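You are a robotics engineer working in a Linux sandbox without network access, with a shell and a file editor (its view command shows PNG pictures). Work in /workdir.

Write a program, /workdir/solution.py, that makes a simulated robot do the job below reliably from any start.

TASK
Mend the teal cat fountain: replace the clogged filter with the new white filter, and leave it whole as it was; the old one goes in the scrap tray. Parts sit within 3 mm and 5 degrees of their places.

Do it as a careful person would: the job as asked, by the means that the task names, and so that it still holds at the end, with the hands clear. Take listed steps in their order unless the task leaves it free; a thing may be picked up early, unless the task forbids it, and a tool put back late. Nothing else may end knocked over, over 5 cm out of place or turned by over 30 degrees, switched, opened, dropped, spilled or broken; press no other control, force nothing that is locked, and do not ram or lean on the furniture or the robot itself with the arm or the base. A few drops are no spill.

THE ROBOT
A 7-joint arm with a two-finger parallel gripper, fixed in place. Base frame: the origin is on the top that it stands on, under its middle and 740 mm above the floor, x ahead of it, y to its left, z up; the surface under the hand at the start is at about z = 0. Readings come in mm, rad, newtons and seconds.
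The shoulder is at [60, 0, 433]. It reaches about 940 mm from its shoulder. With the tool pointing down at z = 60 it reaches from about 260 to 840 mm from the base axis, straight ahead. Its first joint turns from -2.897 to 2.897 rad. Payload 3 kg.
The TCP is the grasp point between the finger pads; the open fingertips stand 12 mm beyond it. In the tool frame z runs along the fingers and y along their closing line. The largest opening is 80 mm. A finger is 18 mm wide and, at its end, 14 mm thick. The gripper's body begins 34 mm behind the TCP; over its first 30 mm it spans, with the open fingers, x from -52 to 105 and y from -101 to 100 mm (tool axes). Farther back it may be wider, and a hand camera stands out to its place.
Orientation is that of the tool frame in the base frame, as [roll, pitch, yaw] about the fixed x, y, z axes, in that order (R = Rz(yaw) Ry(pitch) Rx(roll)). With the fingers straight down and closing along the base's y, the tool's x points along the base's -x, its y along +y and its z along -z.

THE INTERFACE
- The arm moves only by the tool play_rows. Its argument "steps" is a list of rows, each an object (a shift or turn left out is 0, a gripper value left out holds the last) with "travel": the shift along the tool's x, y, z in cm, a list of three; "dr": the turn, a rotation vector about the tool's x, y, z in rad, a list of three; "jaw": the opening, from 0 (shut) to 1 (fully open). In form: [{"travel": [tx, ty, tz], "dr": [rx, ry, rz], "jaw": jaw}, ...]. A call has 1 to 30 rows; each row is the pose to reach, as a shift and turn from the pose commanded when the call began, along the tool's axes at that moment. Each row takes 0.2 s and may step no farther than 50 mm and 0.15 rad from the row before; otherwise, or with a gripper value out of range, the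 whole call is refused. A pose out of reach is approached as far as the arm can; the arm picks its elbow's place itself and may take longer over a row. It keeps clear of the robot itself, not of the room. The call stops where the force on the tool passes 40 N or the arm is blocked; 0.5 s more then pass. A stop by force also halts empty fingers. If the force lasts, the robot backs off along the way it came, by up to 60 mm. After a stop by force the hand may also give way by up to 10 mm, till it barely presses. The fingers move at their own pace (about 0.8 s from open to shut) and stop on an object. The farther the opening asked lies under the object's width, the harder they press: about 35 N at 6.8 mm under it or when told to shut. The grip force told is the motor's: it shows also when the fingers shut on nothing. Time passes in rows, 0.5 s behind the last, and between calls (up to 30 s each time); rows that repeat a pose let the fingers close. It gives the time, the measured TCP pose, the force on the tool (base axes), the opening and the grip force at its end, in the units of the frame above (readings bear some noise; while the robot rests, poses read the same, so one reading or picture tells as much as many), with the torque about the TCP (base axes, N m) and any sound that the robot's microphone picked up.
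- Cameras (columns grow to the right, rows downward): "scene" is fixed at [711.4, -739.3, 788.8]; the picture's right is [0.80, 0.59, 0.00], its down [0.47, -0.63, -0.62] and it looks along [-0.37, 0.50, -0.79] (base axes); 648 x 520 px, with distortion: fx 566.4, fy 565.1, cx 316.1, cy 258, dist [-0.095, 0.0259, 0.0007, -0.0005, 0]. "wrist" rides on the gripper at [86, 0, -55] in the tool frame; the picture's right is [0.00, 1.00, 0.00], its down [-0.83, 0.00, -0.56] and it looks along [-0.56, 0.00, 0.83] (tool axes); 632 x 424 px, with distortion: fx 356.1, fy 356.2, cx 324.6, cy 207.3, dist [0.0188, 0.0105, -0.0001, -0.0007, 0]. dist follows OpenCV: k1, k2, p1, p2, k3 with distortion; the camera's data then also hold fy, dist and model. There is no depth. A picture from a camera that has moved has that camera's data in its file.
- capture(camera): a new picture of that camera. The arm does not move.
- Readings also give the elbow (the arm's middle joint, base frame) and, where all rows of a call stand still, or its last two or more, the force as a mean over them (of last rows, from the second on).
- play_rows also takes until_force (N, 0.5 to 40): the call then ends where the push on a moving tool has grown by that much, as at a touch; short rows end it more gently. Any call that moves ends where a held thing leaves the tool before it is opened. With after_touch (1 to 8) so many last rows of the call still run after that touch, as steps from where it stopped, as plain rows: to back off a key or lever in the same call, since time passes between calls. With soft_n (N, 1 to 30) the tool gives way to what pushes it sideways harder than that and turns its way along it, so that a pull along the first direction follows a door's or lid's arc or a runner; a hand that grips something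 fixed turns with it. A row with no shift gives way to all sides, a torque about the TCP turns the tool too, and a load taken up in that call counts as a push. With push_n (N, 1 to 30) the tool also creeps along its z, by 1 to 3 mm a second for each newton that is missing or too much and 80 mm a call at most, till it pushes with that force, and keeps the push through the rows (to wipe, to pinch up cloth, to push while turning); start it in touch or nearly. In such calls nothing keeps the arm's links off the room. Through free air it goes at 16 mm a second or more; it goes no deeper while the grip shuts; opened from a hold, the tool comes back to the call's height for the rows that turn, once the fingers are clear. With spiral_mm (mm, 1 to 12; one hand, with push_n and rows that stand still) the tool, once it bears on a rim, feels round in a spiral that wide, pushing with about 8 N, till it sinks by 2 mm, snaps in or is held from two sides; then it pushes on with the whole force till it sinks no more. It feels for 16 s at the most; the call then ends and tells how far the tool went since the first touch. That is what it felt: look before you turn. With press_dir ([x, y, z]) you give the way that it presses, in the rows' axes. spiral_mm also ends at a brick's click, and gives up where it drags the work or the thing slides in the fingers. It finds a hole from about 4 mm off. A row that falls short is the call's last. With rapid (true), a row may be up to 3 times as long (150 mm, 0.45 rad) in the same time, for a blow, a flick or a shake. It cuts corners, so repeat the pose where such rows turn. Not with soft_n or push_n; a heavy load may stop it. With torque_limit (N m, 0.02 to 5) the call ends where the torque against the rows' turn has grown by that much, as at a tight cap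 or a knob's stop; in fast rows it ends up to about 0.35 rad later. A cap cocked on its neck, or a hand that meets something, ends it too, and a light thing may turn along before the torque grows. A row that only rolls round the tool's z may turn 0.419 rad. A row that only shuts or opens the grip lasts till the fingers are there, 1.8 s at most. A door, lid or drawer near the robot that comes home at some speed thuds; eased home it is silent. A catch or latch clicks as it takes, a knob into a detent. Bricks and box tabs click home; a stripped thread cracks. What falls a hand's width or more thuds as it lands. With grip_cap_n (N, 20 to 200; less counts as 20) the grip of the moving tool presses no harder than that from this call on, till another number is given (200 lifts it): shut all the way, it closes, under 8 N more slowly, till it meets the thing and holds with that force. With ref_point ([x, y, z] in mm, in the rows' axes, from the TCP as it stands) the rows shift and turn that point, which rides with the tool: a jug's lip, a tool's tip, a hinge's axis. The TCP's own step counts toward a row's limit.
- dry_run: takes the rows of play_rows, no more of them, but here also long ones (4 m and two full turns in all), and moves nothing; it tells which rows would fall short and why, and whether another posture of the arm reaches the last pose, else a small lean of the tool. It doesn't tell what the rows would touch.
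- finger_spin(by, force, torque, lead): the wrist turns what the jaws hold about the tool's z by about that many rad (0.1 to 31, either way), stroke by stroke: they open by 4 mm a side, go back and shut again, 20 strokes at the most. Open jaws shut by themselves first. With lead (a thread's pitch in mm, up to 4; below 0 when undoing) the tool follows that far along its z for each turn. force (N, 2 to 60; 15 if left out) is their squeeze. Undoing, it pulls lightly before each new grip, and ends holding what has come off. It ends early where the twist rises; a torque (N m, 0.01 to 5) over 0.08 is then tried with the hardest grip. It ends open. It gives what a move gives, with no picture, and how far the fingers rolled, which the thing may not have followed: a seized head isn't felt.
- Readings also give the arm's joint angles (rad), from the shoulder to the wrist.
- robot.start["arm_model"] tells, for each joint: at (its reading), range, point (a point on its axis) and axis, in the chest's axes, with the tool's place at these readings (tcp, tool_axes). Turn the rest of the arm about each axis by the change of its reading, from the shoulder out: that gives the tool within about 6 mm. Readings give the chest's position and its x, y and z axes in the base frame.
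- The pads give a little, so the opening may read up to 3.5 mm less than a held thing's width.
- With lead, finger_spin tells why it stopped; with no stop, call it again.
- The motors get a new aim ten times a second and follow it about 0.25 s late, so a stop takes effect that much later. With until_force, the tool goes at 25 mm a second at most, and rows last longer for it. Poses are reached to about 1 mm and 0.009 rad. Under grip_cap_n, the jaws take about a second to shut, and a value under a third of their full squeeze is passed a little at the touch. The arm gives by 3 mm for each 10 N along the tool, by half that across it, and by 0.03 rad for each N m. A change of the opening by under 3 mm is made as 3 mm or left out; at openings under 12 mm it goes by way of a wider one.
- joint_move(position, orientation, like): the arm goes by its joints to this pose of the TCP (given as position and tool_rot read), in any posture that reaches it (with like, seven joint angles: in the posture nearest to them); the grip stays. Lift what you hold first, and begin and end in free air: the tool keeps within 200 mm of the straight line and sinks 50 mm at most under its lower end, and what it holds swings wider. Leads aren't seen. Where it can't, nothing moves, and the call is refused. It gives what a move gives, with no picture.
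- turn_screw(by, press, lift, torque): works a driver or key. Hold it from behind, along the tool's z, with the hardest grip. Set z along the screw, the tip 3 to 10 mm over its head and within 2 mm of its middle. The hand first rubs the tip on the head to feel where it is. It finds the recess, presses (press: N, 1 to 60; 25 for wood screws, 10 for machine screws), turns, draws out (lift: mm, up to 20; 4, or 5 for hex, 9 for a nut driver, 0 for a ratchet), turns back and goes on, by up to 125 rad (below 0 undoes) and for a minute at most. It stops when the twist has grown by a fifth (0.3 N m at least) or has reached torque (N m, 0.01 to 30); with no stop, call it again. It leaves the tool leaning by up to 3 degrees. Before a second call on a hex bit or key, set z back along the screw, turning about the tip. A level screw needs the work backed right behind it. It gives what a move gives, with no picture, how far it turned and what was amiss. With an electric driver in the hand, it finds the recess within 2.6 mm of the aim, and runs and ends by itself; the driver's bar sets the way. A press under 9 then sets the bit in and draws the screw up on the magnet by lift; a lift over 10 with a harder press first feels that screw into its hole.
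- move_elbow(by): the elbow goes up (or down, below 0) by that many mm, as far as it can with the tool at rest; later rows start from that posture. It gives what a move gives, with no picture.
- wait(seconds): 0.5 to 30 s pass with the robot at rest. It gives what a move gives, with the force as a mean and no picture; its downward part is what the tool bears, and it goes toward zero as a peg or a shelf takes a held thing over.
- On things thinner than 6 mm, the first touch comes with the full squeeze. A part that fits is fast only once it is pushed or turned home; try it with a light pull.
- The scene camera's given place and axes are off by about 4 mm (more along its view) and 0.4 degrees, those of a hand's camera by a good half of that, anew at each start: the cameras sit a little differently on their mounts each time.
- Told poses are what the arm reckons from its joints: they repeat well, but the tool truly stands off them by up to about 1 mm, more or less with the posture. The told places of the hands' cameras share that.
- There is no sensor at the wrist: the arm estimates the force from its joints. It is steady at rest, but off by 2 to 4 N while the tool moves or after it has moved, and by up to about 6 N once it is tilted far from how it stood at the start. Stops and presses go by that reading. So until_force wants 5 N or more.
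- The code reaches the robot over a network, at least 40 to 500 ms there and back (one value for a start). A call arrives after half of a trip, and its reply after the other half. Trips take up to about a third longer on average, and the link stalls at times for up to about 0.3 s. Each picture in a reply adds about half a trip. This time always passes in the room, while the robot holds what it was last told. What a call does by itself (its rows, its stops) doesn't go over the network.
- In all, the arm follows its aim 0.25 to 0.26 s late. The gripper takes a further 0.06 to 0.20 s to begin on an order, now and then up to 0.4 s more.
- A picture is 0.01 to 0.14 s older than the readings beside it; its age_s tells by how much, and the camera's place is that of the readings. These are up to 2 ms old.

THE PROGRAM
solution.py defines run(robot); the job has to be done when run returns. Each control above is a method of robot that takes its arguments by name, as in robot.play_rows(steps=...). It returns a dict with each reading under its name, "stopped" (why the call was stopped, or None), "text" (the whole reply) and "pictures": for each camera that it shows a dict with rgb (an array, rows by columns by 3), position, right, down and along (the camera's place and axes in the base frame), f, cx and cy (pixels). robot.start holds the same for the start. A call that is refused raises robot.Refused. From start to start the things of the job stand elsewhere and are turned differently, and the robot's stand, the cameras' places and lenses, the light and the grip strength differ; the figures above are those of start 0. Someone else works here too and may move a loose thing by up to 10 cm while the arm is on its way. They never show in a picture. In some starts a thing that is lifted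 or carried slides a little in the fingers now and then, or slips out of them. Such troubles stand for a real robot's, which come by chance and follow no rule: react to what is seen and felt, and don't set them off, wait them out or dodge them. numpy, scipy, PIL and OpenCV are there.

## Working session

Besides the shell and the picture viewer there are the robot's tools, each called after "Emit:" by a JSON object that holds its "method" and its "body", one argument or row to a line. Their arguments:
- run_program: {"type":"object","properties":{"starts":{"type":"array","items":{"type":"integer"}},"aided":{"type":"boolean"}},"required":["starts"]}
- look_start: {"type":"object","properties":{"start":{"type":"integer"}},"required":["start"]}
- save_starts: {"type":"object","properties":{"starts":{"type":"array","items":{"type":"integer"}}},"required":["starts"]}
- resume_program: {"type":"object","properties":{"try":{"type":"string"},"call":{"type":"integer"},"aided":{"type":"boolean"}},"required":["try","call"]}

Start 0 reads:
time: 0.0
position: [400.4, -339.2, 318.1]
tool_rot: [3.141, 0.0, 3.141]
ft_force: [0.0, 0.0, 0.0]
ft_torque: [0.0, 0.0, 0.0]
width: 80.1
grip_force: 0.1
joint angles: [-0.78, -0.035, -0.002, 2.431, 0.0, 0.744, -0.784]
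elbow: [111.0, -51.0, 752.0]
chest position: [-0.0, -0.0, 432.8]
chest axes: [[1.0, -0.0002, 0.0], [0.0002, 1.0, 0.0], [0.0, 0.0, 1.0]]
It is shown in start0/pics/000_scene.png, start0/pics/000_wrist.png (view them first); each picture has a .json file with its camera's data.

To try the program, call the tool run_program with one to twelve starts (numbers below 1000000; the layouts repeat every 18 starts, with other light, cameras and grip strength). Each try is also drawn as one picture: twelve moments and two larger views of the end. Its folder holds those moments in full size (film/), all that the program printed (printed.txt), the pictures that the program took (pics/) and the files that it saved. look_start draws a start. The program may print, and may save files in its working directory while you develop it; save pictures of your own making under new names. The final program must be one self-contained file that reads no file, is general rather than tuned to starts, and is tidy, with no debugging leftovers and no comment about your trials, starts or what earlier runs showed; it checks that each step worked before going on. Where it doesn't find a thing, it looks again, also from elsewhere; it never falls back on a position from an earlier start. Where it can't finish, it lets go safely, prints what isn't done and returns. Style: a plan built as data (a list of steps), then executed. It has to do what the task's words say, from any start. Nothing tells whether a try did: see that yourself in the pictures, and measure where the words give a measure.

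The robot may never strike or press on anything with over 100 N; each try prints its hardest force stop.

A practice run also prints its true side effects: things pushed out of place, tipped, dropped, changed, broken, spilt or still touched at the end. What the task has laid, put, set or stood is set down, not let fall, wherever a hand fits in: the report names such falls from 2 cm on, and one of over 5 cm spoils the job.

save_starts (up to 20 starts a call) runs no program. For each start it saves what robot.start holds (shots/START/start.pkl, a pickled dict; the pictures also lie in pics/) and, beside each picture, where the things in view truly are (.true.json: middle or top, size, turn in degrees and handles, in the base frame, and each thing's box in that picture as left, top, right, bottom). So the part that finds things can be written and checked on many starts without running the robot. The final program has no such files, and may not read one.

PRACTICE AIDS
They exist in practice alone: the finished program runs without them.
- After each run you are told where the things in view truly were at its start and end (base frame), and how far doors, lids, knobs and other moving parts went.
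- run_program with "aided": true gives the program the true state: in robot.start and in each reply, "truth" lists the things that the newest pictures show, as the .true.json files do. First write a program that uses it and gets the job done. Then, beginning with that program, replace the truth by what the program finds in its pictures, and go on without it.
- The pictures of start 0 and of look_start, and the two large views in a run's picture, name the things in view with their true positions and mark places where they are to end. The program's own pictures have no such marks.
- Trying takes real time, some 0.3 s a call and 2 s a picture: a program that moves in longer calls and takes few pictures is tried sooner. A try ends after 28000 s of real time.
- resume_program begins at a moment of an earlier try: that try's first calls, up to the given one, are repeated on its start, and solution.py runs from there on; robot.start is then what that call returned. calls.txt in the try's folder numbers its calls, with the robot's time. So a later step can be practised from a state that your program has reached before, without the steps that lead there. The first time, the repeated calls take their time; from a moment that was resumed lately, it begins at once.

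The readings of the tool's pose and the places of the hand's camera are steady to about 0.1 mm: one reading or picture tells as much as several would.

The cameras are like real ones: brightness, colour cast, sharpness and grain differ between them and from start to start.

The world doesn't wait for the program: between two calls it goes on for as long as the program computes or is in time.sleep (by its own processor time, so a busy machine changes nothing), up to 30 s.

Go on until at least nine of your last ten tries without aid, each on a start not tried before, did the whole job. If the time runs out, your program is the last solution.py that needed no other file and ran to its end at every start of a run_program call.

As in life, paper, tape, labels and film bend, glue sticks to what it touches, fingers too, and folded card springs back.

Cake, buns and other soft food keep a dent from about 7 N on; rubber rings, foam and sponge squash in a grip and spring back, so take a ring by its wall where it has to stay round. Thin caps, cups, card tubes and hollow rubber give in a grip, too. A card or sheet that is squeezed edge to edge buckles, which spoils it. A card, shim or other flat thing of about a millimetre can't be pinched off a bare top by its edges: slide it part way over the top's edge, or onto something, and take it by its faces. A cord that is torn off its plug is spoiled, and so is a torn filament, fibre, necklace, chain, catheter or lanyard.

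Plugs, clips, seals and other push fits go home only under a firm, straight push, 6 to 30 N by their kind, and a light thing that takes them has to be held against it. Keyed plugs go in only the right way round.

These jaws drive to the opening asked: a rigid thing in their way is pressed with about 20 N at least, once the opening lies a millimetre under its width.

```bash
cd /workdir; ls -laR . | head -50; cat start0/pics/*.json
```

```text
.:
total 16
drwxr-xr-x  4 agent agent 4096 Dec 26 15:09 .
drwxr-xr-x 22 root  root  4096 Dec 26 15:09 ..
drwxr-xr-x  2 agent agent 4096 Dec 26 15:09 pics
drwxr-xr-x  3 agent agent 4096 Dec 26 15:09 start0

./pics:
total 8
drwxr-xr-x 2 agent agent 4096 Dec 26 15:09 .
drwxr-xr-x 4 agent agent 4096 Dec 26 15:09 ..

./start0:
total 12
drwxr-xr-x 3 agent agent 4096 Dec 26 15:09 .
drwxr-xr-x 4 agent agent 4096 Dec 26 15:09 ..
drwxr-xr-x 2 agent agent 4096 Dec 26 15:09 pics

./start0/pics:
total 840
drwxr-xr-x 2 agent agent   4096 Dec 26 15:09 .
drwxr-xr-x 3 agent agent   4096 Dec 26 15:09 ..
-rw-r--r-- 1 agent agent    272 Jan  1  1970 000_scene.json
-rw-r--r-- 1 agent agent 448463 Jan  1  1970 000_scene.png
-rw-r--r-- 1 agent agent    273 Jan  1  1970 000_wrist.json
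-rw-r--r-- 1 agent agent 391525 Jan  1  1970 000_wrist.png
{"position": [711.4, -739.3, 788.8], "right": [0.8044, 0.5941, 0.0], "down": [0.4664, -0.6315, -0.6194], "along": [-0.368, 0.4982, -0.7851], "f": 566.4, "cx": 316.1, "cy": 258.0, "fy": 565.1, "dist": [-0.095, 0.0259, 0.0007, -0.0005, 0], "model": "radial", "age_s": 0.032}{"position": [315.1, -339.3, 372.8], "right": [0.0002, 1.0, -0.0009], "down": [0.8266, 0.0003, 0.5627], "along": [0.5627, -0.0008, -0.8266], "f": 356.1, "cx": 324.6, "cy": 207.3, "fy": 356.2, "dist": [0.0188, 0.0105, -0.0001, -0.0007, 0], "model": "radial", "age_s": 0.042}
```

View /workdir/start0/pics/000_scene.png

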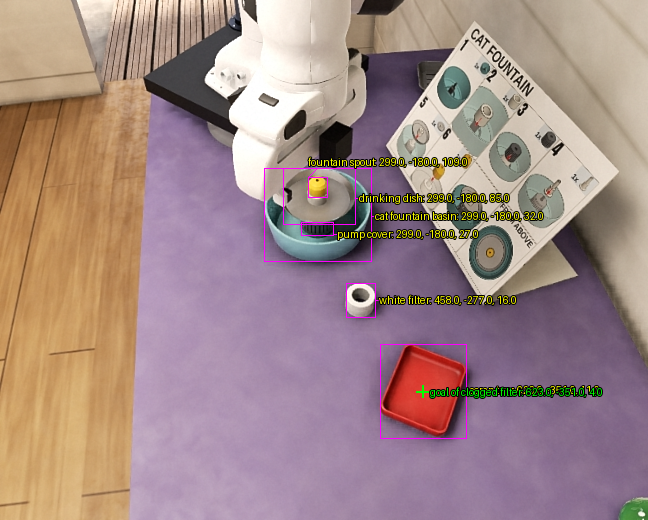

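View /workdir/start0/pics/000_wrist.png

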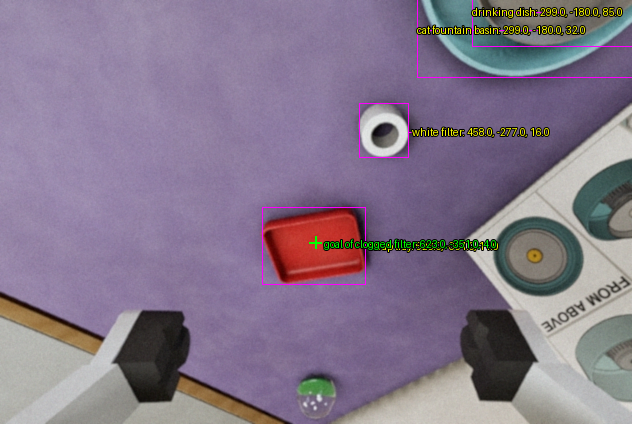

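Emit:
{"method": "save_starts", "body": {
  "starts": [0,1,2,3,4,5,6,7,8,9,10,11,12,13,14,15,16,17]
}}

```text
shots/0: start.pkl, pics/000_scene.true.json, pics/000_wrist.true.json
shots/1: start.pkl, pics/000_scene.true.json, pics/000_wrist.true.json
shots/2: start.pkl, pics/000_scene.true.json, pics/000_wrist.true.json
shots/3: start.pkl, pics/000_scene.true.json, pics/000_wrist.true.json
shots/4: start.pkl, pics/000_scene.true.json, pics/000_wrist.true.json
shots/5: start.pkl, pics/000_scene.true.json, pics/000_wrist.true.json
shots/6: start.pkl, pics/000_scene.true.json, pics/000_wrist.true.json
shots/7: start.pkl, pics/000_scene.true.json, pics/000_wrist.true.json
shots/8: start.pkl, pics/000_scene.true.json, pics/000_wrist.true.json
shots/9: start.pkl, pics/000_scene.true.json, pics/000_wrist.true.json
shots/10: start.pkl, pics/000_scene.true.json, pics/000_wrist.true.json
shots/11: start.pkl, pics/000_scene.true.json, pics/000_wrist.true.json
shots/12: start.pkl, pics/000_scene.true.json, pics/000_wrist.true.json
shots/13: start.pkl, pics/000_scene.true.json, pics/000_wrist.true.json
shots/14: start.pkl, pics/000_scene.true.json, pics/000_wrist.true.json
shots/15: start.pkl, pics/000_scene.true.json, pics/000_wrist.true.json
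shots/16: start.pkl, pics/000_scene.true.json, pics/000_wrist.true.json
shots/17: start.pkl, pics/000_scene.true.json, pics/000_wrist.true.json
```

```bash
cd /workdir; ls -R shots | head -40; nproc; free -g; python3 -c "import cv2, scipy, numpy; print(cv2.__version__, scipy.__version__, numpy.__version__)"; python3 --version; pip list 2>/dev/null
```

```text
shots:
0
1
10
11
12
13
14
15
16
17
2
3
4
5
6
7
8
9

shots/0:
pics
start.pkl

shots/0/pics:
000_scene.json
000_scene.png
000_scene.true.json
000_wrist.json
000_wrist.png
000_wrist.true.json

shots/1:
pics
start.pkl

shots/1/pics:
000_scene.json
000_scene.png
000_scene.true.json
2
               total        used        free      shared  buff/cache   available
Mem:               3           0           3           0           0           3
Swap:              0           0           0
4.12.0 1.16.1 2.3.5
Python 3.13.15
```

```bash
cd /workdir; cat shots/0/pics/000_scene.true.json; echo; cat shots/0/pics/000_wrist.true.json; echo; python3 -c "
import pickle
d=pickle.load(open('shots/0/start.pkl','rb'))
for k,v in d.items():
    if k=='pictures':
        for c,p in v.items():
            print(c,{a:(b if a!='rgb' else b.shape) for a,b in p.items()})
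    else: print(k,repr(v))
"
python3 -c "
from PIL import Image
for g in range(3):
    W=Image.new('RGB',(648*3,520*2))
    for i in range(6):
        im=Image.open(f'shots/{g*6+i}/pics/000_scene.png'); print(im.size, Image.open(f'shots/{g*6+i}/pics/000_wrist.png').size)
        W.paste(im,((i%3)*648,(i//3)*520))
    W.save(f'pics/m{g}.png')
"
```

```text
{"time_s": 0.0, "things": [{"name": "cat fountain basin", "centre": [299.0, -180.0, 32.0], "size": [184.0, 184.0, 63.0], "yaw": -76.0, "tilt": 0, "foot_top_z": [0.0, 63.0], "box": [264, 168, 371, 261]}, {"name": "white filter", "centre": [458.0, -277.0, 16.0], "size": [45.0, 45.0, 32.0], "yaw": -38.0, "tilt": 0, "foot_top_z": [0.0, 32.0], "box": [346, 283, 375, 317]}, {"name": "drinking dish", "centre": [299.0, -180.0, 85.0], "size": [129.0, 129.0, 20.0], "yaw": -76.0, "tilt": 0, "foot_top_z": [75.0, 95.0], "box": [283, 168, 355, 224]}, {"name": "pump cover", "centre": [299.0, -180.0, 27.0], "size": [56.0, 56.0, 39.0], "yaw": -76.0, "tilt": 0, "foot_top_z": [7.0, 46.0], "box": [301, 222, 333, 235]}, {"name": "fountain spout", "centre": [299.0, -180.0, 109.0], "size": [32.0, 32.0, 24.0], "yaw": -76.0, "tilt": 0, "foot_top_z": [97.0, 121.0], "box": [308, 177, 327, 197]}, {"name": "scrap", "top": [623.0, -351.0, 4.0], "size": [114.0, 94.0], "yaw": 102.0}, {"name": "scrap tray", "centre": [623.0, -351.0, 11.0], "size": [120.0, 100.0, 22.0], "yaw": 102.0, "tilt": 0, "foot_top_z": [0.0, 22.0], "box": [380, 344, 466, 438]}]}
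{"time_s": 0.0, "things": [{"name": "cat fountain basin", "centre": [299.0, -180.0, 32.0], "size": [184.0, 184.0, 63.0], "yaw": -76.0, "tilt": 0, "foot_top_z": [0.0, 63.0], "box": [417, -18, 662, 77]}, {"name": "white filter", "centre": [458.0, -277.0, 16.0], "size": [45.0, 45.0, 32.0], "yaw": -38.0, "tilt": 0, "foot_top_z": [0.0, 32.0], "box": [359, 103, 408, 157]}, {"name": "drinking dish", "centre": [299.0, -180.0, 85.0], "size": [129.0, 129.0, 20.0], "yaw": -76.0, "tilt": 0, "foot_top_z": [75.0, 95.0], "box": [472, -18, 653, 46]}, {"name": "pump cover", "centre": [299.0, -180.0, 27.0], "size": [56.0, 56.0, 39.0], "yaw": -76.0, "tilt": 0, "foot_top_z": [7.0, 46.0]}, {"name": "fountain spout", "centre": [299.0, -180.0, 109.0], "size": [32.0, 32.0, 24.0], "yaw": -76.0, "tilt": 0, "foot_top_z": [97.0, 121.0]}, {"name": "scrap", "top": [623.0, -351.0, 4.0], "size": [114.0, 94.0], "yaw": 102.0}, {"name": "scrap tray", "centre": [623.0, -351.0, 11.0], "size": [120.0, 100.0, 22.0], "yaw": 102.0, "tilt": 0, "foot_top_z": [0.0, 22.0], "box": [262, 207, 365, 284]}]}
stopped None
text 'time: 0.0\nposition: [400.4, -339.2, 318.1]\ntool_rot: [3.141, 0.0, 3.141]\nft_force: [0.0, 0.0, 0.0]\nft_torque: [0.0, 0.0, 0.0]\nwidth: 80.1\ngrip_force: 0.1\njoint angles: [-0.78, -0.035, -0.002, 2.431, 0.0, 0.744, -0.784]\nelbow: [111.0, -51.0, 752.0]\nchest position: [-0.0, -0.0, 432.8]\nchest axes: [[1.0, -0.0002, 0.0], [0.0002, 1.0, 0.0], [0.0, 0.0, 1.0]]'
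time 0.0
position [400.4, -339.2, 318.1]
tool_rot [3.141, 0.0, 3.141]
ft_force [0.0, 0.0, 0.0]
ft_torque [0.0, 0.0, 0.0]
width 80.1
grip_force 0.1
joint angles [-0.78, -0.035, -0.002, 2.431, 0.0, 0.744, -0.784]
elbow [111.0, -51.0, 752.0]
chest position [-0.0, -0.0, 432.8]
chest axes [[1.0, -0.0002, 0.0], [0.0002, 1.0, 0.0], [0.0, 0.0, 1.0]]
scene {'position': array([ 711.4, -739.3,  788.8]), 'right': array([0.8044, 0.5941, 0.    ]), 'down': array([ 0.4664, -0.6315, -0.6194]), 'along': array([-0.368 ,  0.4982, -0.7851]), 'f': 566.4, 'cx': 316.1, 'cy': 258.0, 'fy': 565.1, 'dist': array([-0.095 ,  0.0259,  0.0007, -0.0005,  0.    ]), 'model': 'radial', 'age_s': 0.032, 'rgb': (520, 648, 3)}
wrist {'position': array([ 315.1, -339.3,  372.8]), 'right': array([ 2.e-04,  1.e+00, -9.e-04]), 'down': array([8.266e-01, 3.000e-04, 5.627e-01]), 'along': array([ 5.627e-01, -8.000e-04, -8.266e-01]), 'f': 356.1, 'cx': 324.6, 'cy': 207.3, 'fy': 356.2, 'dist': array([ 0.0188,  0.0105, -0.0001, -0.0007,  0.    ]), 'model': 'radial', 'age_s': 0.042, 'rgb': (424, 632, 3)}
arm_model {'at': [-0.78069, -0.03438, -0.00262, 2.43159, -0.00035, 0.74421, -0.78278], 'range': [[-2.86234, 2.86234], [-1.72788, 1.72788], [-2.86234, 2.86234], [0.10472, 3.03687], [-2.86234, 2.86234], [-0.57596, 3.12414], [-3.64774, 2.07694]], 'point': [[60.0, 0.0, 0.0], [60.0, 0.0, 0.0], [52.3, 7.6, 315.8], [110.7, -50.5, 318.7], [338.1, -276.9, 92.2], [338.1, -276.9, 92.2], [400.5, -339.0, -14.8]], 'axis': [[0.0, 0.0, 1.0], [0.7037, 0.7105, 0.0], [-0.0244, 0.0242, 0.9994], [0.7055, 0.7087, 0.0001], [0.4802, -0.478, -0.7355], [0.7053, 0.7089, -0.0002], [0.0, -0.0003, -1.0]], 'slides': [False, False, False, False, False, False, False], 'tcp': [400.5, -339.0, -114.8], 'tool_axes': [[-1.0, 0.0001, 0.0], [0.0001, 1.0, -0.0003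], [0.0, -0.0003, -1.0]]}
(648, 520) (632, 424)
(648, 520) (632, 424)
(648, 520) (632, 424)
(648, 520) (632, 424)
(648, 520) (632, 424)
(648, 520) (632, 424)
(648, 520) (632, 424)
(648, 520) (632, 424)
(648, 520) (632, 424)
(648, 520) (632, 424)
(648, 520) (632, 424)
(648, 520) (632, 424)
(648, 520) (632, 424)
(648, 520) (632, 424)
(648, 520) (632, 424)
(648, 520) (632, 424)
(648, 520) (632, 424)
(648, 520) (632, 424)
```

View /workdir/pics/m0.png

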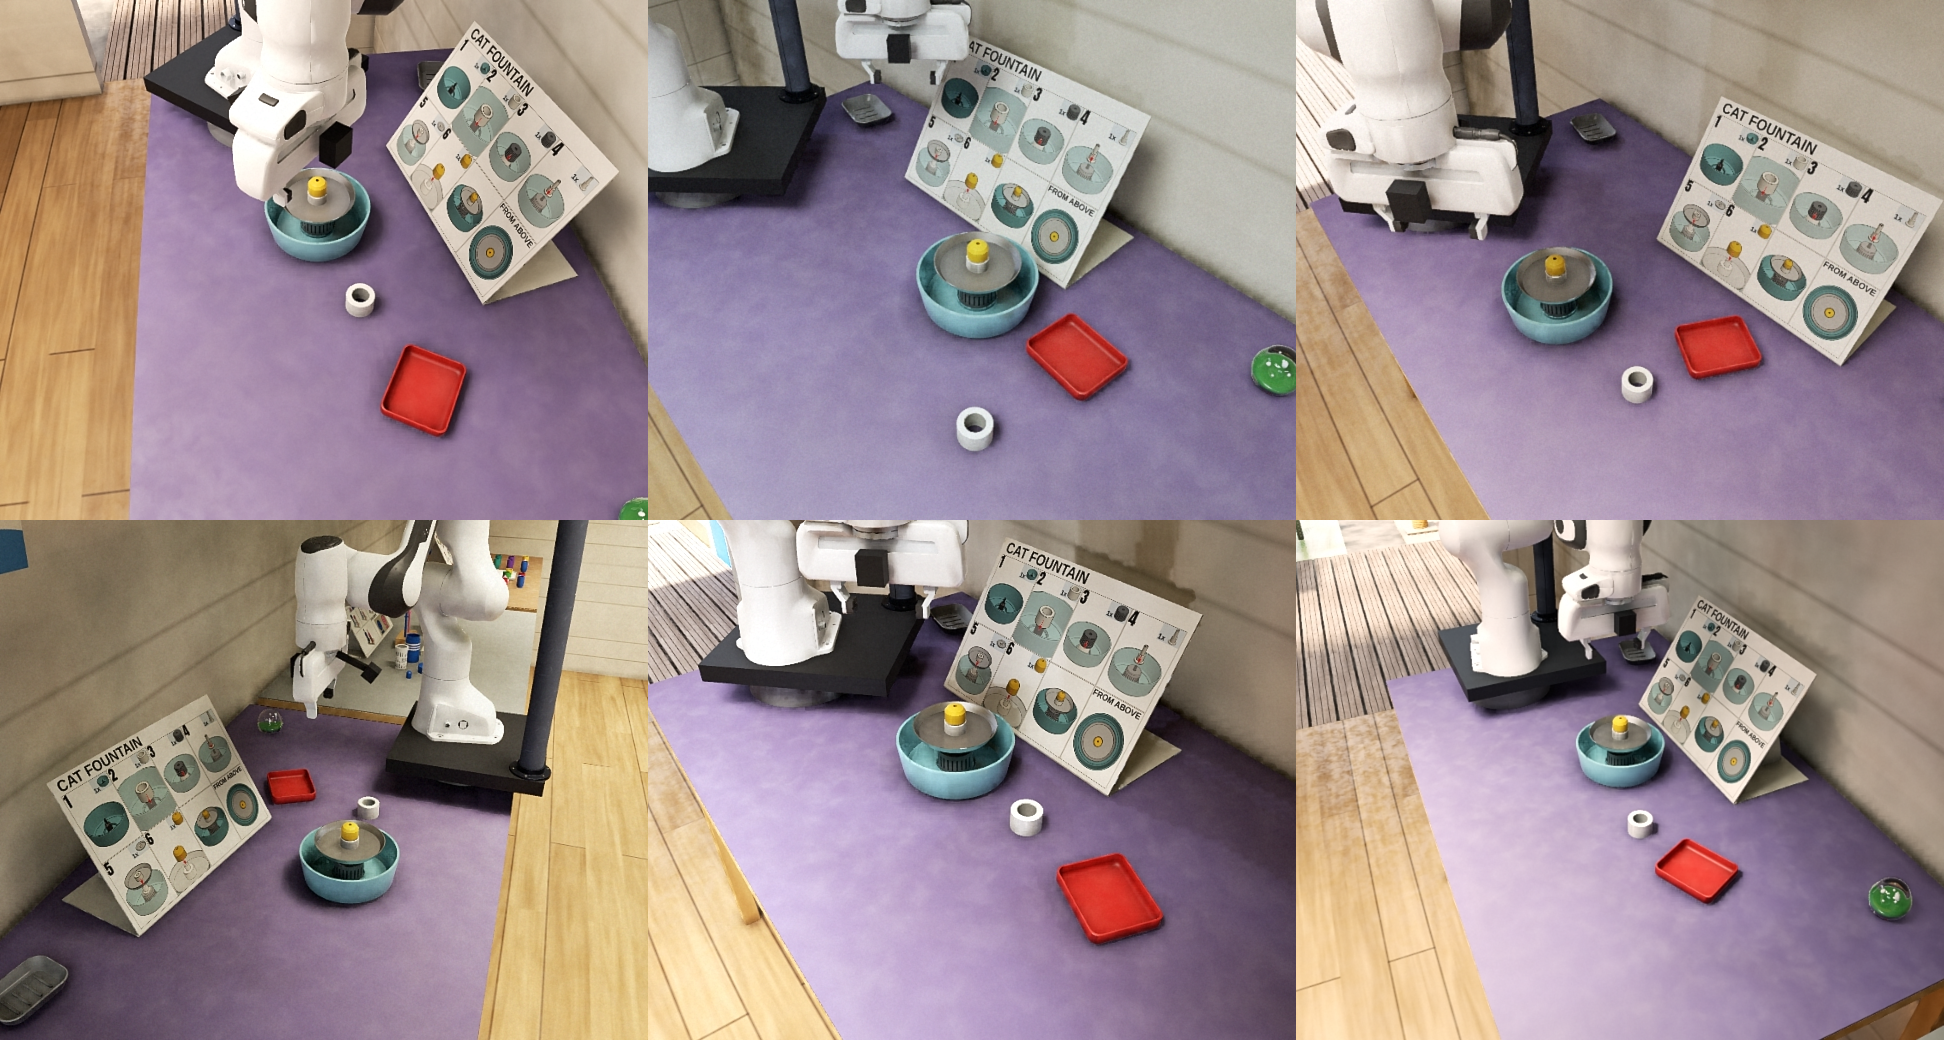

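View /workdir/pics/m1.png

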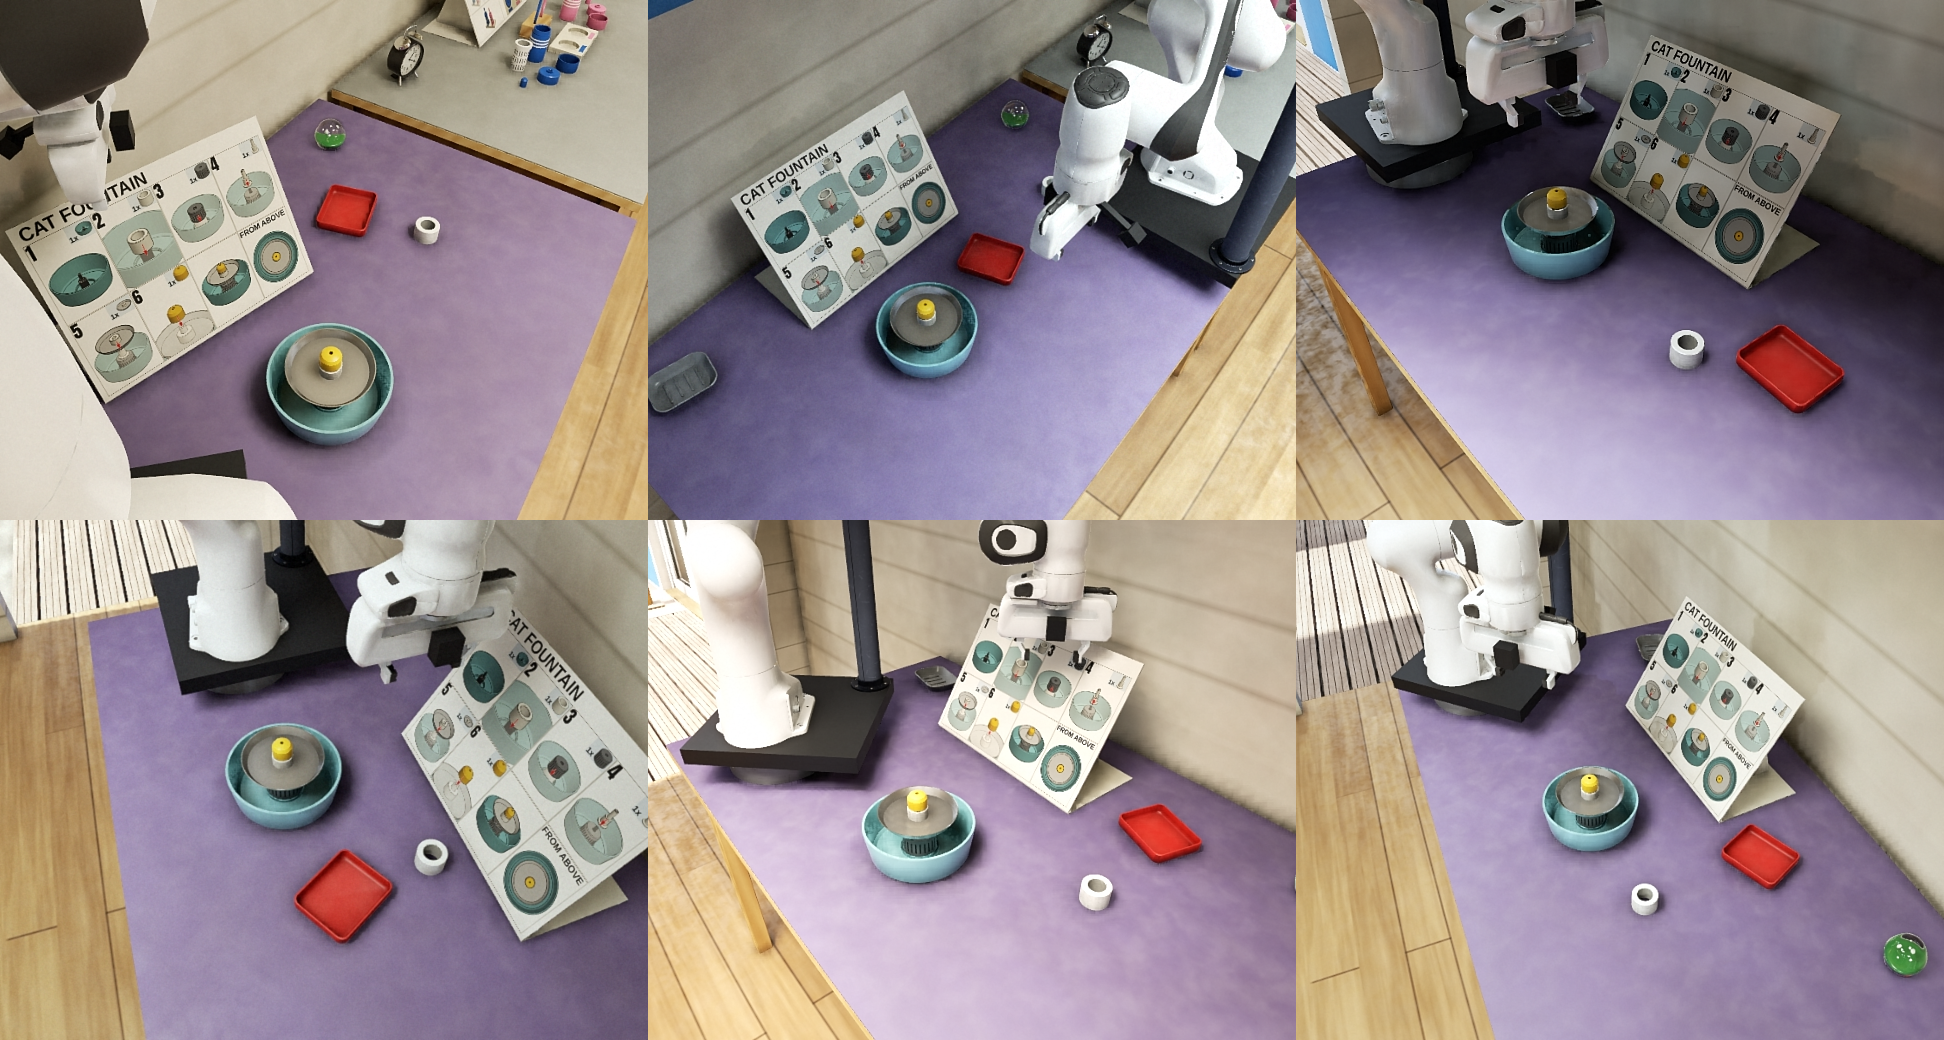

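View /workdir/pics/m2.png

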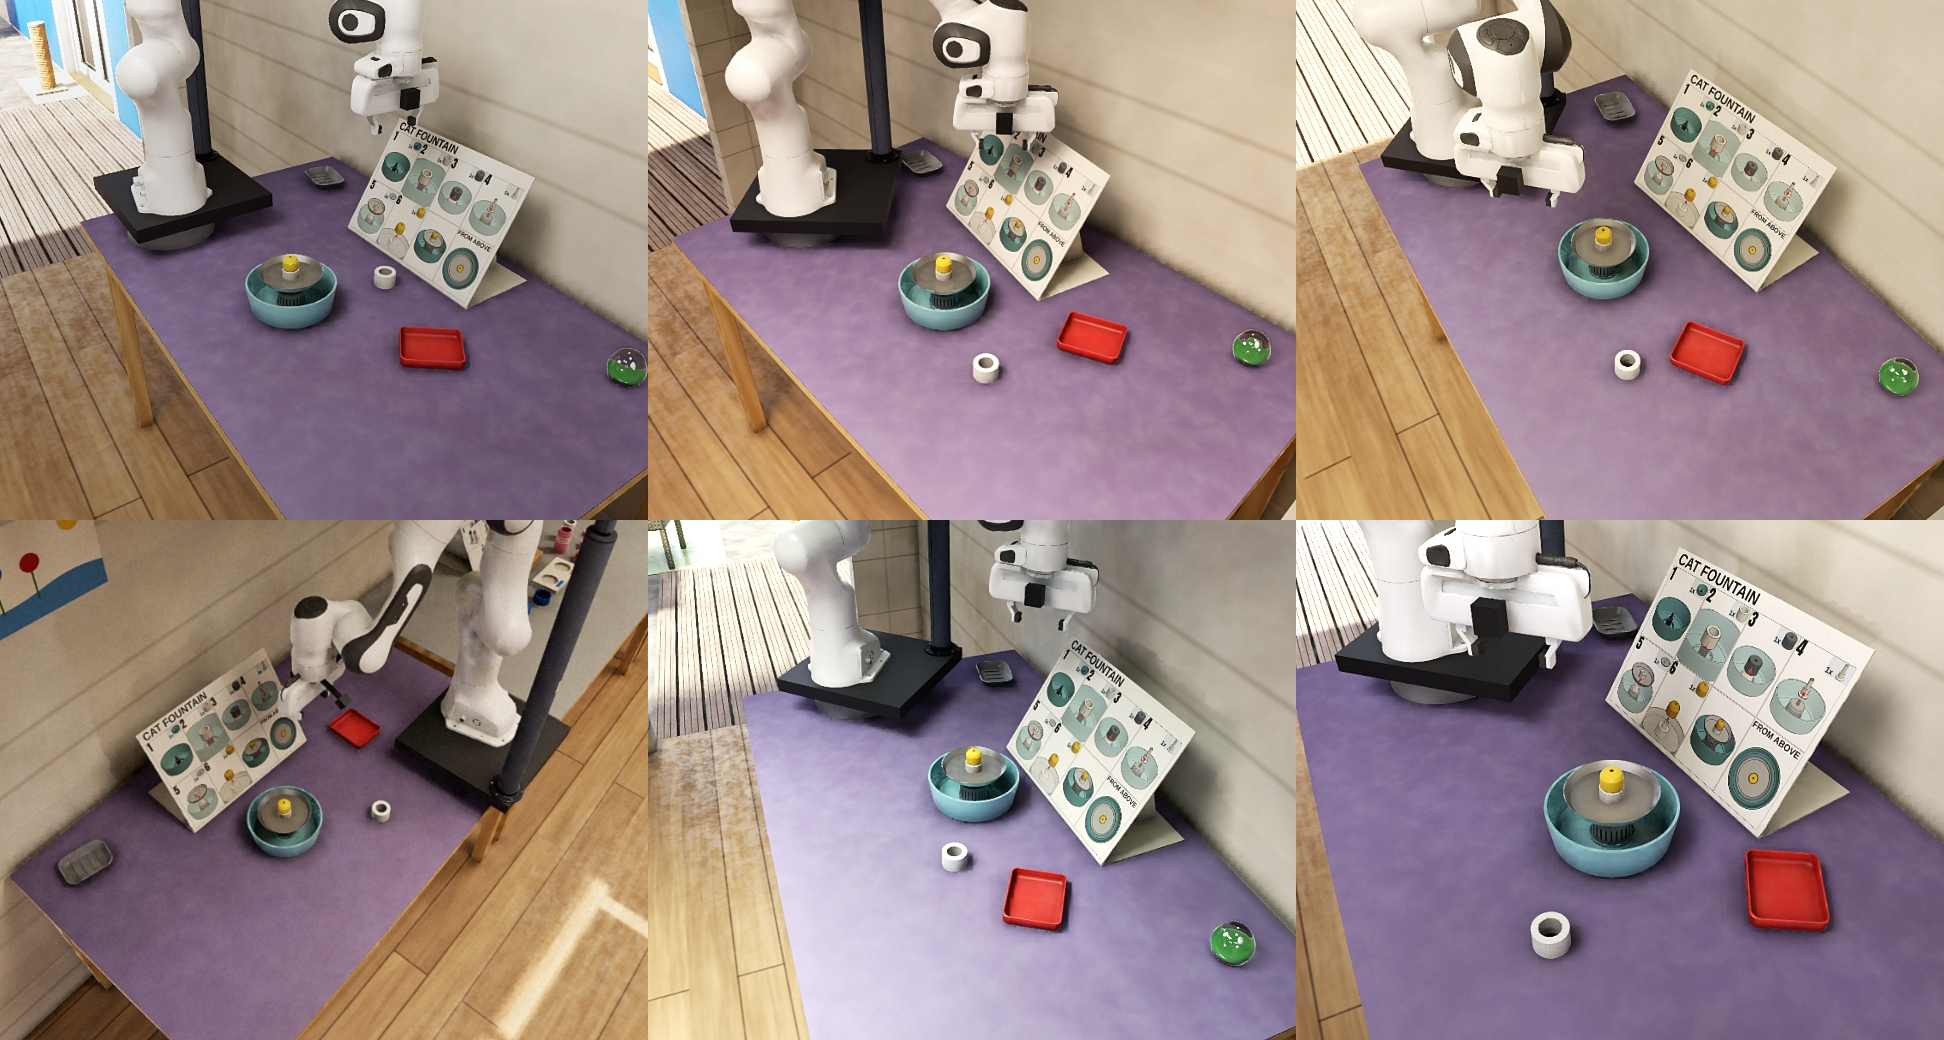

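```bash
cd /workdir; python3 -c "
import json,pickle
for s in range(18):
    d=pickle.load(open(f'shots/{s}/start.pkl','rb'))
    print('==',s,d['position'],d['tool_rot'],d['joint angles'],d['chest position'], d['scene']['position'] if 'scene' in d else '')
    seen={}
    for c in ['scene','wrist']:
        for t in json.load(open(f'shots/{s}/pics/000_{c}.true.json'))['things']:
            seen[t['name']]=t
    for n,t in seen.items():
        if n!='scrap': print('  ',n,t.get('centre',t.get('top')),t['size'],t['yaw'],t.get('foot_top_z'))
"
```

```text
== 0 [400.4, -339.2, 318.1] [3.141, 0.0, 3.141] [-0.78, -0.035, -0.002, 2.431, 0.0, 0.744, -0.784] [-0.0, -0.0, 432.8] 
   cat fountain basin [299.0, -180.0, 32.0] [184.0, 184.0, 63.0] -76.0 [0.0, 63.0]
   white filter [458.0, -277.0, 16.0] [45.0, 45.0, 32.0] -38.0 [0.0, 32.0]
   drinking dish [299.0, -180.0, 85.0] [129.0, 129.0, 20.0] -76.0 [75.0, 95.0]
   pump cover [299.0, -180.0, 27.0] [56.0, 56.0, 39.0] -76.0 [7.0, 46.0]
   fountain spout [299.0, -180.0, 109.0] [32.0, 32.0, 24.0] -76.0 [97.0, 121.0]
   scrap tray [623.0, -351.0, 11.0] [120.0, 100.0, 22.0] 102.0 [0.0, 22.0]
== 1 [97.0, 439.3, 274.8] [3.141, 0.0, 3.142] [1.349, -0.045, 0.14, 2.588, 0.01, 0.599, 1.478] [0.0, -0.0, 432.9] 
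   cat fountain basin [319.0, 564.0, 32.0] [184.0, 184.0, 63.0] 38.0 [0.0, 63.0]
   white filter [563.0, 569.0, 16.0] [45.0, 45.0, 32.0] 119.0 [0.0, 32.0]
   drinking dish [319.0, 564.0, 85.0] [129.0, 129.0, 20.0] 38.0 [75.0, 95.0]
   pump cover [319.0, 564.0, 27.0] [56.0, 56.0, 39.0] 38.0 [7.0, 46.0]
   fountain spout [319.0, 564.0, 109.0] [32.0, 32.0, 24.0] 38.0 [97.0, 121.0]
   leaflet [76.0, 626.0, 133.0] [420.0, 193.0, 265.0] 45.0 [0.0, 265.0]
== 2 [472.2, 250.8, 347.2] [-3.14, -0.003, 3.14] [0.497, -0.079, 0.049, 2.396, 0.005, 0.827, 0.545] [0.1, -0.0, 433.1] 
   cat fountain basin [274.0, 327.0, 32.0] [184.0, 184.0, 63.0] 65.0 [0.0, 63.0]
   white filter [426.0, 481.0, 16.0] [45.0, 45.0, 32.0] -31.0 [0.0, 32.0]
   drinking dish [275.0, 327.0, 85.0] [129.0, 129.0, 20.0] 65.0 [75.0, 95.0]
   pump cover [274.0, 327.0, 27.0] [56.0, 56.0, 39.0] 65.0 [7.0, 46.0]
   fountain spout [274.0, 327.0, 109.0] [32.0, 32.0, 24.0] 65.0 [97.0, 121.0]
== 3 [230.6, 427.2, 316.3] [3.141, 0.0, 3.142] [1.14, -0.087, 0.052, 2.501, 0.007, 0.728, 1.187] [0.1, 0.1, 432.9] 
   cat fountain basin [143.0, 520.0, 32.0] [184.0, 184.0, 63.0] -81.0 [0.0, 63.0]
   white filter [163.0, 297.0, 16.0] [45.0, 45.0, 32.0] 177.0 [0.0, 32.0]
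   drinking dish [143.0, 520.0, 85.0] [129.0, 129.0, 20.0] -81.0 [75.0, 95.0]
   pump cover [143.0, 520.0, 27.0] [56.0, 56.0, 39.0] -81.0 [7.0, 46.0]
   fountain spout [143.0, 520.0, 109.0] [32.0, 32.0, 24.0] -81.0 [97.0, 121.0]
   leaflet [490.0, 572.0, 133.0] [420.0, 193.0, 265.0] -101.0 [0.0, 265.0]
   scrap tray [361.0, 256.0, 11.0] [120.0, 100.0, 22.0] -60.0 [0.0, 22.0]
== 4 [322.5, 281.2, 317.9] [3.14, 0.0, -3.141] [0.768, -0.314, 0.056, 2.735, 0.028, 0.719, 0.799] [0.1, -0.1, 432.9] 
   cat fountain basin [237.0, 351.0, 32.0] [184.0, 184.0, 63.0] 45.0 [0.0, 63.0]
   white filter [355.0, 477.0, 16.0] [45.0, 45.0, 32.0] 14.0 [0.0, 32.0]
   drinking dish [237.0, 351.0, 85.0] [129.0, 129.0, 20.0] 45.0 [75.0, 95.0]
   pump cover [237.0, 351.0, 27.0] [56.0, 56.0, 39.0] 45.0 [7.0, 46.0]
   fountain spout [237.0, 351.0, 109.0] [32.0, 32.0, 24.0] 45.0 [97.0, 121.0]
   leaflet [61.0, 505.0, 133.0] [420.0, 193.0, 265.0] 48.0 [0.0, 265.0]
== 5 [476.5, 92.4, 315.2] [-3.141, 0.0, -3.142] [0.176, -0.18, 0.042, 2.608, 0.01, 0.712, 0.209] [0.1, -0.1, 433.1] 
   cat fountain basin [423.0, 129.0, 32.0] [184.0, 184.0, 63.0] -3.0 [0.0, 63.0]
   white filter [631.0, 78.0, 16.0] [45.0, 45.0, 32.0] -102.0 [0.0, 32.0]
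   drinking dish [423.0, 129.0, 85.0] [129.0, 129.0, 20.0] -3.0 [75.0, 95.0]
   pump cover [423.0, 129.0, 27.0] [56.0, 56.0, 39.0] -3.0 [7.0, 46.0]
   riser pipe [423.0, 129.0, 78.0] [35.0, 35.0, 62.0] -3.0 [47.0, 109.0]
   fountain spout [423.0, 129.0, 109.0] [32.0, 32.0, 24.0] -3.0 [97.0, 121.0]
   leaflet [426.0, 373.0, 133.0] [420.0, 193.0, 265.0] 2.0 [0.0, 265.0]
   scrap tray [776.0, 119.0, 11.0] [120.0, 100.0, 22.0] 26.0 [0.0, 22.0]
== 6 [18.4, 502.2, 338.0] [3.14, -0.002, -3.14] [1.475, -0.007, 0.178, 2.339, 0.003, 0.808, 1.649] [-0.1, -0.1, 433.3] 
   cat fountain basin [285.0, 325.0, 32.0] [184.0, 184.0, 63.0] 42.0 [0.0, 63.0]
   white filter [545.0, 631.0, 16.0] [45.0, 45.0, 32.0] -123.0 [0.0, 32.0]
   drinking dish [285.0, 325.0, 85.0] [129.0, 129.0, 20.0] 42.0 [75.0, 95.0]
   pump cover [285.0, 325.0, 27.0] [56.0, 56.0, 39.0] 42.0 [7.0, 46.0]
   fountain spout [285.0, 325.0, 109.0] [32.0, 32.0, 24.0] 42.0 [97.0, 121.0]
   leaflet [80.0, 559.0, 133.0] [420.0, 193.0, 265.0] 29.0 [0.0, 265.0]
== 7 [25.6, 486.4, 299.3] [3.14, 0.0, -3.14] [1.637, 0.021, 0.003, 2.421, 0.0, 0.698, 1.641] [-0.2, -0.1, 433.1] 
   cat fountain basin [204.0, 650.0, 32.0] [184.0, 184.0, 63.0] -132.0 [0.0, 63.0]
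   white filter [258.0, 168.0, 16.0] [45.0, 45.0, 32.0] -96.0 [0.0, 32.0]
   drinking dish [204.0, 650.0, 85.0] [129.0, 129.0, 20.0] -132.0 [75.0, 95.0]
   pump cover [204.0, 650.0, 27.0] [56.0, 56.0, 39.0] -132.0 [7.0, 46.0]
   fountain spout [204.0, 650.0, 109.0] [32.0, 32.0, 24.0] -132.0 [97.0, 121.0]
   scrap tray [234.0, 422.0, 11.0] [120.0, 100.0, 22.0] -162.0 [0.0, 22.0]
== 8 [484.9, -8.8, 300.9] [3.141, 0.001, 3.142] [0.052, -0.152, -0.077, 2.623, -0.019, 0.668, -0.005] [0.1, 0.1, 433.1] 
   cat fountain basin [435.0, 39.0, 32.0] [184.0, 184.0, 63.0] 36.0 [0.0, 63.0]
   white filter [747.0, 24.0, 16.0] [45.0, 45.0, 32.0] 153.0 [0.0, 32.0]
   drinking dish [435.0, 39.0, 85.0] [129.0, 129.0, 20.0] 36.0 [75.0, 95.0]
   pump cover [435.0, 39.0, 27.0] [56.0, 56.0, 39.0] 36.0 [7.0, 46.0]
   riser pipe [435.0, 39.0, 78.0] [35.0, 35.0, 62.0] 36.0 [47.0, 109.0]
   fountain spout [435.0, 39.0, 109.0] [32.0, 32.0, 24.0] 36.0 [97.0, 121.0]
   leaflet [510.0, 307.0, 133.0] [420.0, 193.0, 265.0] -3.0 [0.0, 265.0]
== 9 [437.4, 169.4, 306.0] [-3.141, 0.002, 3.141] [0.384, -0.197, 0.038, 2.656, 0.012, 0.681, 0.412] [-0.2, -0.1, 433.0] 
   cat fountain basin [352.0, -1.0, 32.0] [184.0, 184.0, 63.0] 31.0 [0.0, 63.0]
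   white filter [558.0, 174.0, 16.0] [45.0, 45.0, 32.0] 23.0 [0.0, 32.0]
   drinking dish [352.0, -1.0, 85.0] [129.0, 129.0, 20.0] 31.0 [75.0, 95.0]
   pump cover [352.0, -1.0, 27.0] [56.0, 56.0, 39.0] 31.0 [7.0, 46.0]
   fountain spout [352.0, -1.0, 109.0] [32.0, 32.0, 24.0] 31.0 [97.0, 121.0]
   leaflet [509.0, 336.0, 133.0] [420.0, 193.0, 265.0] 1.0 [0.0, 265.0]
   scrap tray [575.0, 25.0, 11.0] [120.0, 100.0, 22.0] 120.0 [0.0, 22.0]
== 10 [3.8, 558.5, 257.4] [3.141, 0.0, 3.142] [2.135, 0.323, -0.464, 2.173, 0.227, 0.689, 1.513] [-0.1, -0.0, 432.9] 
   cat fountain basin [266.0, 347.0, 32.0] [184.0, 184.0, 63.0] -4.0 [0.0, 63.0]
   white filter [355.0, 635.0, 16.0] [45.0, 45.0, 32.0] -43.0 [0.0, 32.0]
   drinking dish [266.0, 347.0, 85.0] [129.0, 129.0, 20.0] -4.0 [75.0, 95.0]
   pump cover [266.0, 347.0, 27.0] [56.0, 56.0, 39.0] -4.0 [7.0, 46.0]
   fountain spout [266.0, 347.0, 109.0] [32.0, 32.0, 24.0] -4.0 [97.0, 121.0]
   leaflet [-72.0, 536.0, 133.0] [420.0, 193.0, 265.0] 42.0 [0.0, 265.0]
   scrap tray [197.0, 765.0, 11.0] [120.0, 100.0, 22.0] 26.0 [0.0, 22.0]
== 11 [321.8, 347.7, 348.4] [3.141, 0.0, -3.142] [0.906, -0.222, 0.019, 2.55, 0.005, 0.813, 0.922] [-0.0, -0.0, 432.9] 
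   cat fountain basin [296.0, 450.0, 32.0] [184.0, 184.0, 63.0] 75.0 [0.0, 63.0]
   white filter [444.0, 622.0, 16.0] [45.0, 45.0, 32.0] -108.0 [0.0, 32.0]
   drinking dish [296.0, 450.0, 85.0] [129.0, 129.0, 20.0] 75.0 [75.0, 95.0]
   pump cover [296.0, 450.0, 27.0] [56.0, 56.0, 39.0] 75.0 [7.0, 46.0]
   fountain spout [296.0, 450.0, 109.0] [32.0, 32.0, 24.0] 75.0 [97.0, 121.0]
== 12 [435.1, 349.0, 343.9] [3.141, 0.0, -3.14] [0.745, 0.007, 0.003, 2.302, 0.0, 0.833, 0.749] [-0.1, 0.1, 432.9] 
   cat fountain basin [453.0, 86.0, 32.0] [184.0, 184.0, 63.0] -36.0 [0.0, 63.0]
   white filter [492.0, 301.0, 16.0] [45.0, 45.0, 32.0] -92.0 [0.0, 32.0]
   drinking dish [453.0, 86.0, 85.0] [129.0, 129.0, 20.0] -36.0 [75.0, 95.0]
   pump cover [453.0, 86.0, 27.0] [56.0, 56.0, 39.0] -36.0 [7.0, 46.0]
   fountain spout [453.0, 86.0, 109.0] [32.0, 32.0, 24.0] -36.0 [97.0, 121.0]
   leaflet [451.0, 476.0, 133.0] [420.0, 193.0, 265.0] 1.0 [0.0, 265.0]
== 13 [126.7, 474.9, 292.5] [-3.141, 0.0, -3.141] [1.431, 0.016, 0.002, 2.452, 0.0, 0.674, 1.433] [0.0, 0.0, 433.0] 
   cat fountain basin [293.0, 363.0, 32.0] [184.0, 184.0, 63.0] 18.0 [0.0, 63.0]
   white filter [487.0, 453.0, 16.0] [45.0, 45.0, 32.0] -154.0 [0.0, 32.0]
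   drinking dish [293.0, 363.0, 85.0] [129.0, 129.0, 20.0] 18.0 [75.0, 95.0]
   pump cover [293.0, 363.0, 27.0] [56.0, 56.0, 39.0] 18.0 [7.0, 46.0]
   fountain spout [293.0, 363.0, 109.0] [32.0, 32.0, 24.0] 18.0 [97.0, 121.0]
   leaflet [49.0, 531.0, 133.0] [420.0, 193.0, 265.0] 31.0 [0.0, 265.0]
   scrap tray [393.0, 659.0, 11.0] [120.0, 100.0, 22.0] 69.0 [0.0, 22.0]
== 14 [435.7, 341.6, 335.6] [3.142, 0.002, -3.141] [0.726, 0.009, 0.012, 2.327, 0.0, 0.806, 0.738] [0.2, -0.1, 433.0] 
   cat fountain basin [279.0, 434.0, 32.0] [184.0, 184.0, 63.0] 77.0 [0.0, 63.0]
   white filter [509.0, 537.0, 16.0] [45.0, 45.0, 32.0] 29.0 [0.0, 32.0]
   drinking dish [279.0, 434.0, 85.0] [129.0, 129.0, 20.0] 77.0 [75.0, 95.0]
   pump cover [279.0, 434.0, 27.0] [56.0, 56.0, 39.0] 77.0 [7.0, 46.0]
   fountain spout [279.0, 434.0, 109.0] [32.0, 32.0, 24.0] 77.0 [97.0, 121.0]
== 15 [283.4, 393.7, 286.3] [-3.141, 0.0, -3.141] [1.021, -0.042, 0.033, 2.543, 0.003, 0.639, 1.052] [0.1, -0.1, 433.0] 
   cat fountain basin [225.0, 571.0, 32.0] [184.0, 184.0, 63.0] -38.0 [0.0, 63.0]
   white filter [67.0, 377.0, 16.0] [45.0, 45.0, 32.0] 143.0 [0.0, 32.0]
   drinking dish [225.0, 570.0, 85.0] [129.0, 129.0, 20.0] -38.0 [75.0, 95.0]
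   pump cover [225.0, 571.0, 27.0] [56.0, 56.0, 39.0] -38.0 [7.0, 46.0]
   fountain spout [225.0, 571.0, 109.0] [32.0, 32.0, 24.0] -38.0 [97.0, 121.0]
   leaflet [482.0, 516.0, 133.0] [420.0, 193.0, 265.0] -92.0 [0.0, 265.0]
   scrap tray [298.0, 191.0, 11.0] [120.0, 100.0, 22.0] 176.0 [0.0, 22.0]
== 16 [114.9, 522.5, 357.5] [3.141, 0.0, -3.142] [1.461, 0.023, 0.005, 2.243, 0.0, 0.876, 1.466] [-0.2, -0.2, 433.1] 
   cat fountain basin [259.0, 450.0, 32.0] [184.0, 184.0, 63.0] 48.0 [0.0, 63.0]
   white filter [454.0, 497.0, 16.0] [45.0, 45.0, 32.0] -125.0 [0.0, 32.0]
   drinking dish [259.0, 450.0, 85.0] [129.0, 129.0, 20.0] 48.0 [75.0, 95.0]
   pump cover [259.0, 450.0, 27.0] [56.0, 56.0, 39.0] 48.0 [7.0, 46.0]
   fountain spout [259.0, 450.0, 109.0] [32.0, 32.0, 24.0] 48.0 [97.0, 121.0]
   leaflet [137.0, 664.0, 133.0] [420.0, 193.0, 265.0] 46.0 [0.0, 265.0]
== 17 [330.6, 325.2, 280.3] [-3.14, -0.001, -3.14] [0.852, -0.106, 0.026, 2.641, 0.005, 0.609, 0.873] [0.1, 0.1, 433.1] 
   cat fountain basin [325.0, 451.0, 32.0] [184.0, 184.0, 63.0] 47.0 [0.0, 63.0]
   white filter [525.0, 439.0, 16.0] [45.0, 45.0, 32.0] 26.0 [0.0, 32.0]
   drinking dish [325.0, 451.0, 85.0] [129.0, 129.0, 20.0] 47.0 [75.0, 95.0]
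   pump cover [325.0, 451.0, 27.0] [56.0, 56.0, 39.0] 47.0 [7.0, 46.0]
   fountain spout [325.0, 451.0, 109.0] [32.0, 32.0, 24.0] 47.0 [97.0, 121.0]
   leaflet [62.0, 555.0, 133.0] [420.0, 193.0, 265.0] 50.0 [0.0, 265.0]
```

```bash
cd /workdir; python3 -c "
from PIL import Image
im=Image.open('shots/17/pics/000_scene.png').crop((300,20,590,330)).resize((1160,1240),Image.LANCZOS); im.save('pics/leaf17.png')
W=Image.new('RGB',(632*3,424*3))
for i,s in enumerate([1,2,4,5,8,9,12,13,17]):
    W.paste(Image.open(f'shots/{s}/pics/000_wrist.png'),((i%3)*632,(i//3)*424))
W.save('pics/w0.png')
"
```

```text
(no output)
```

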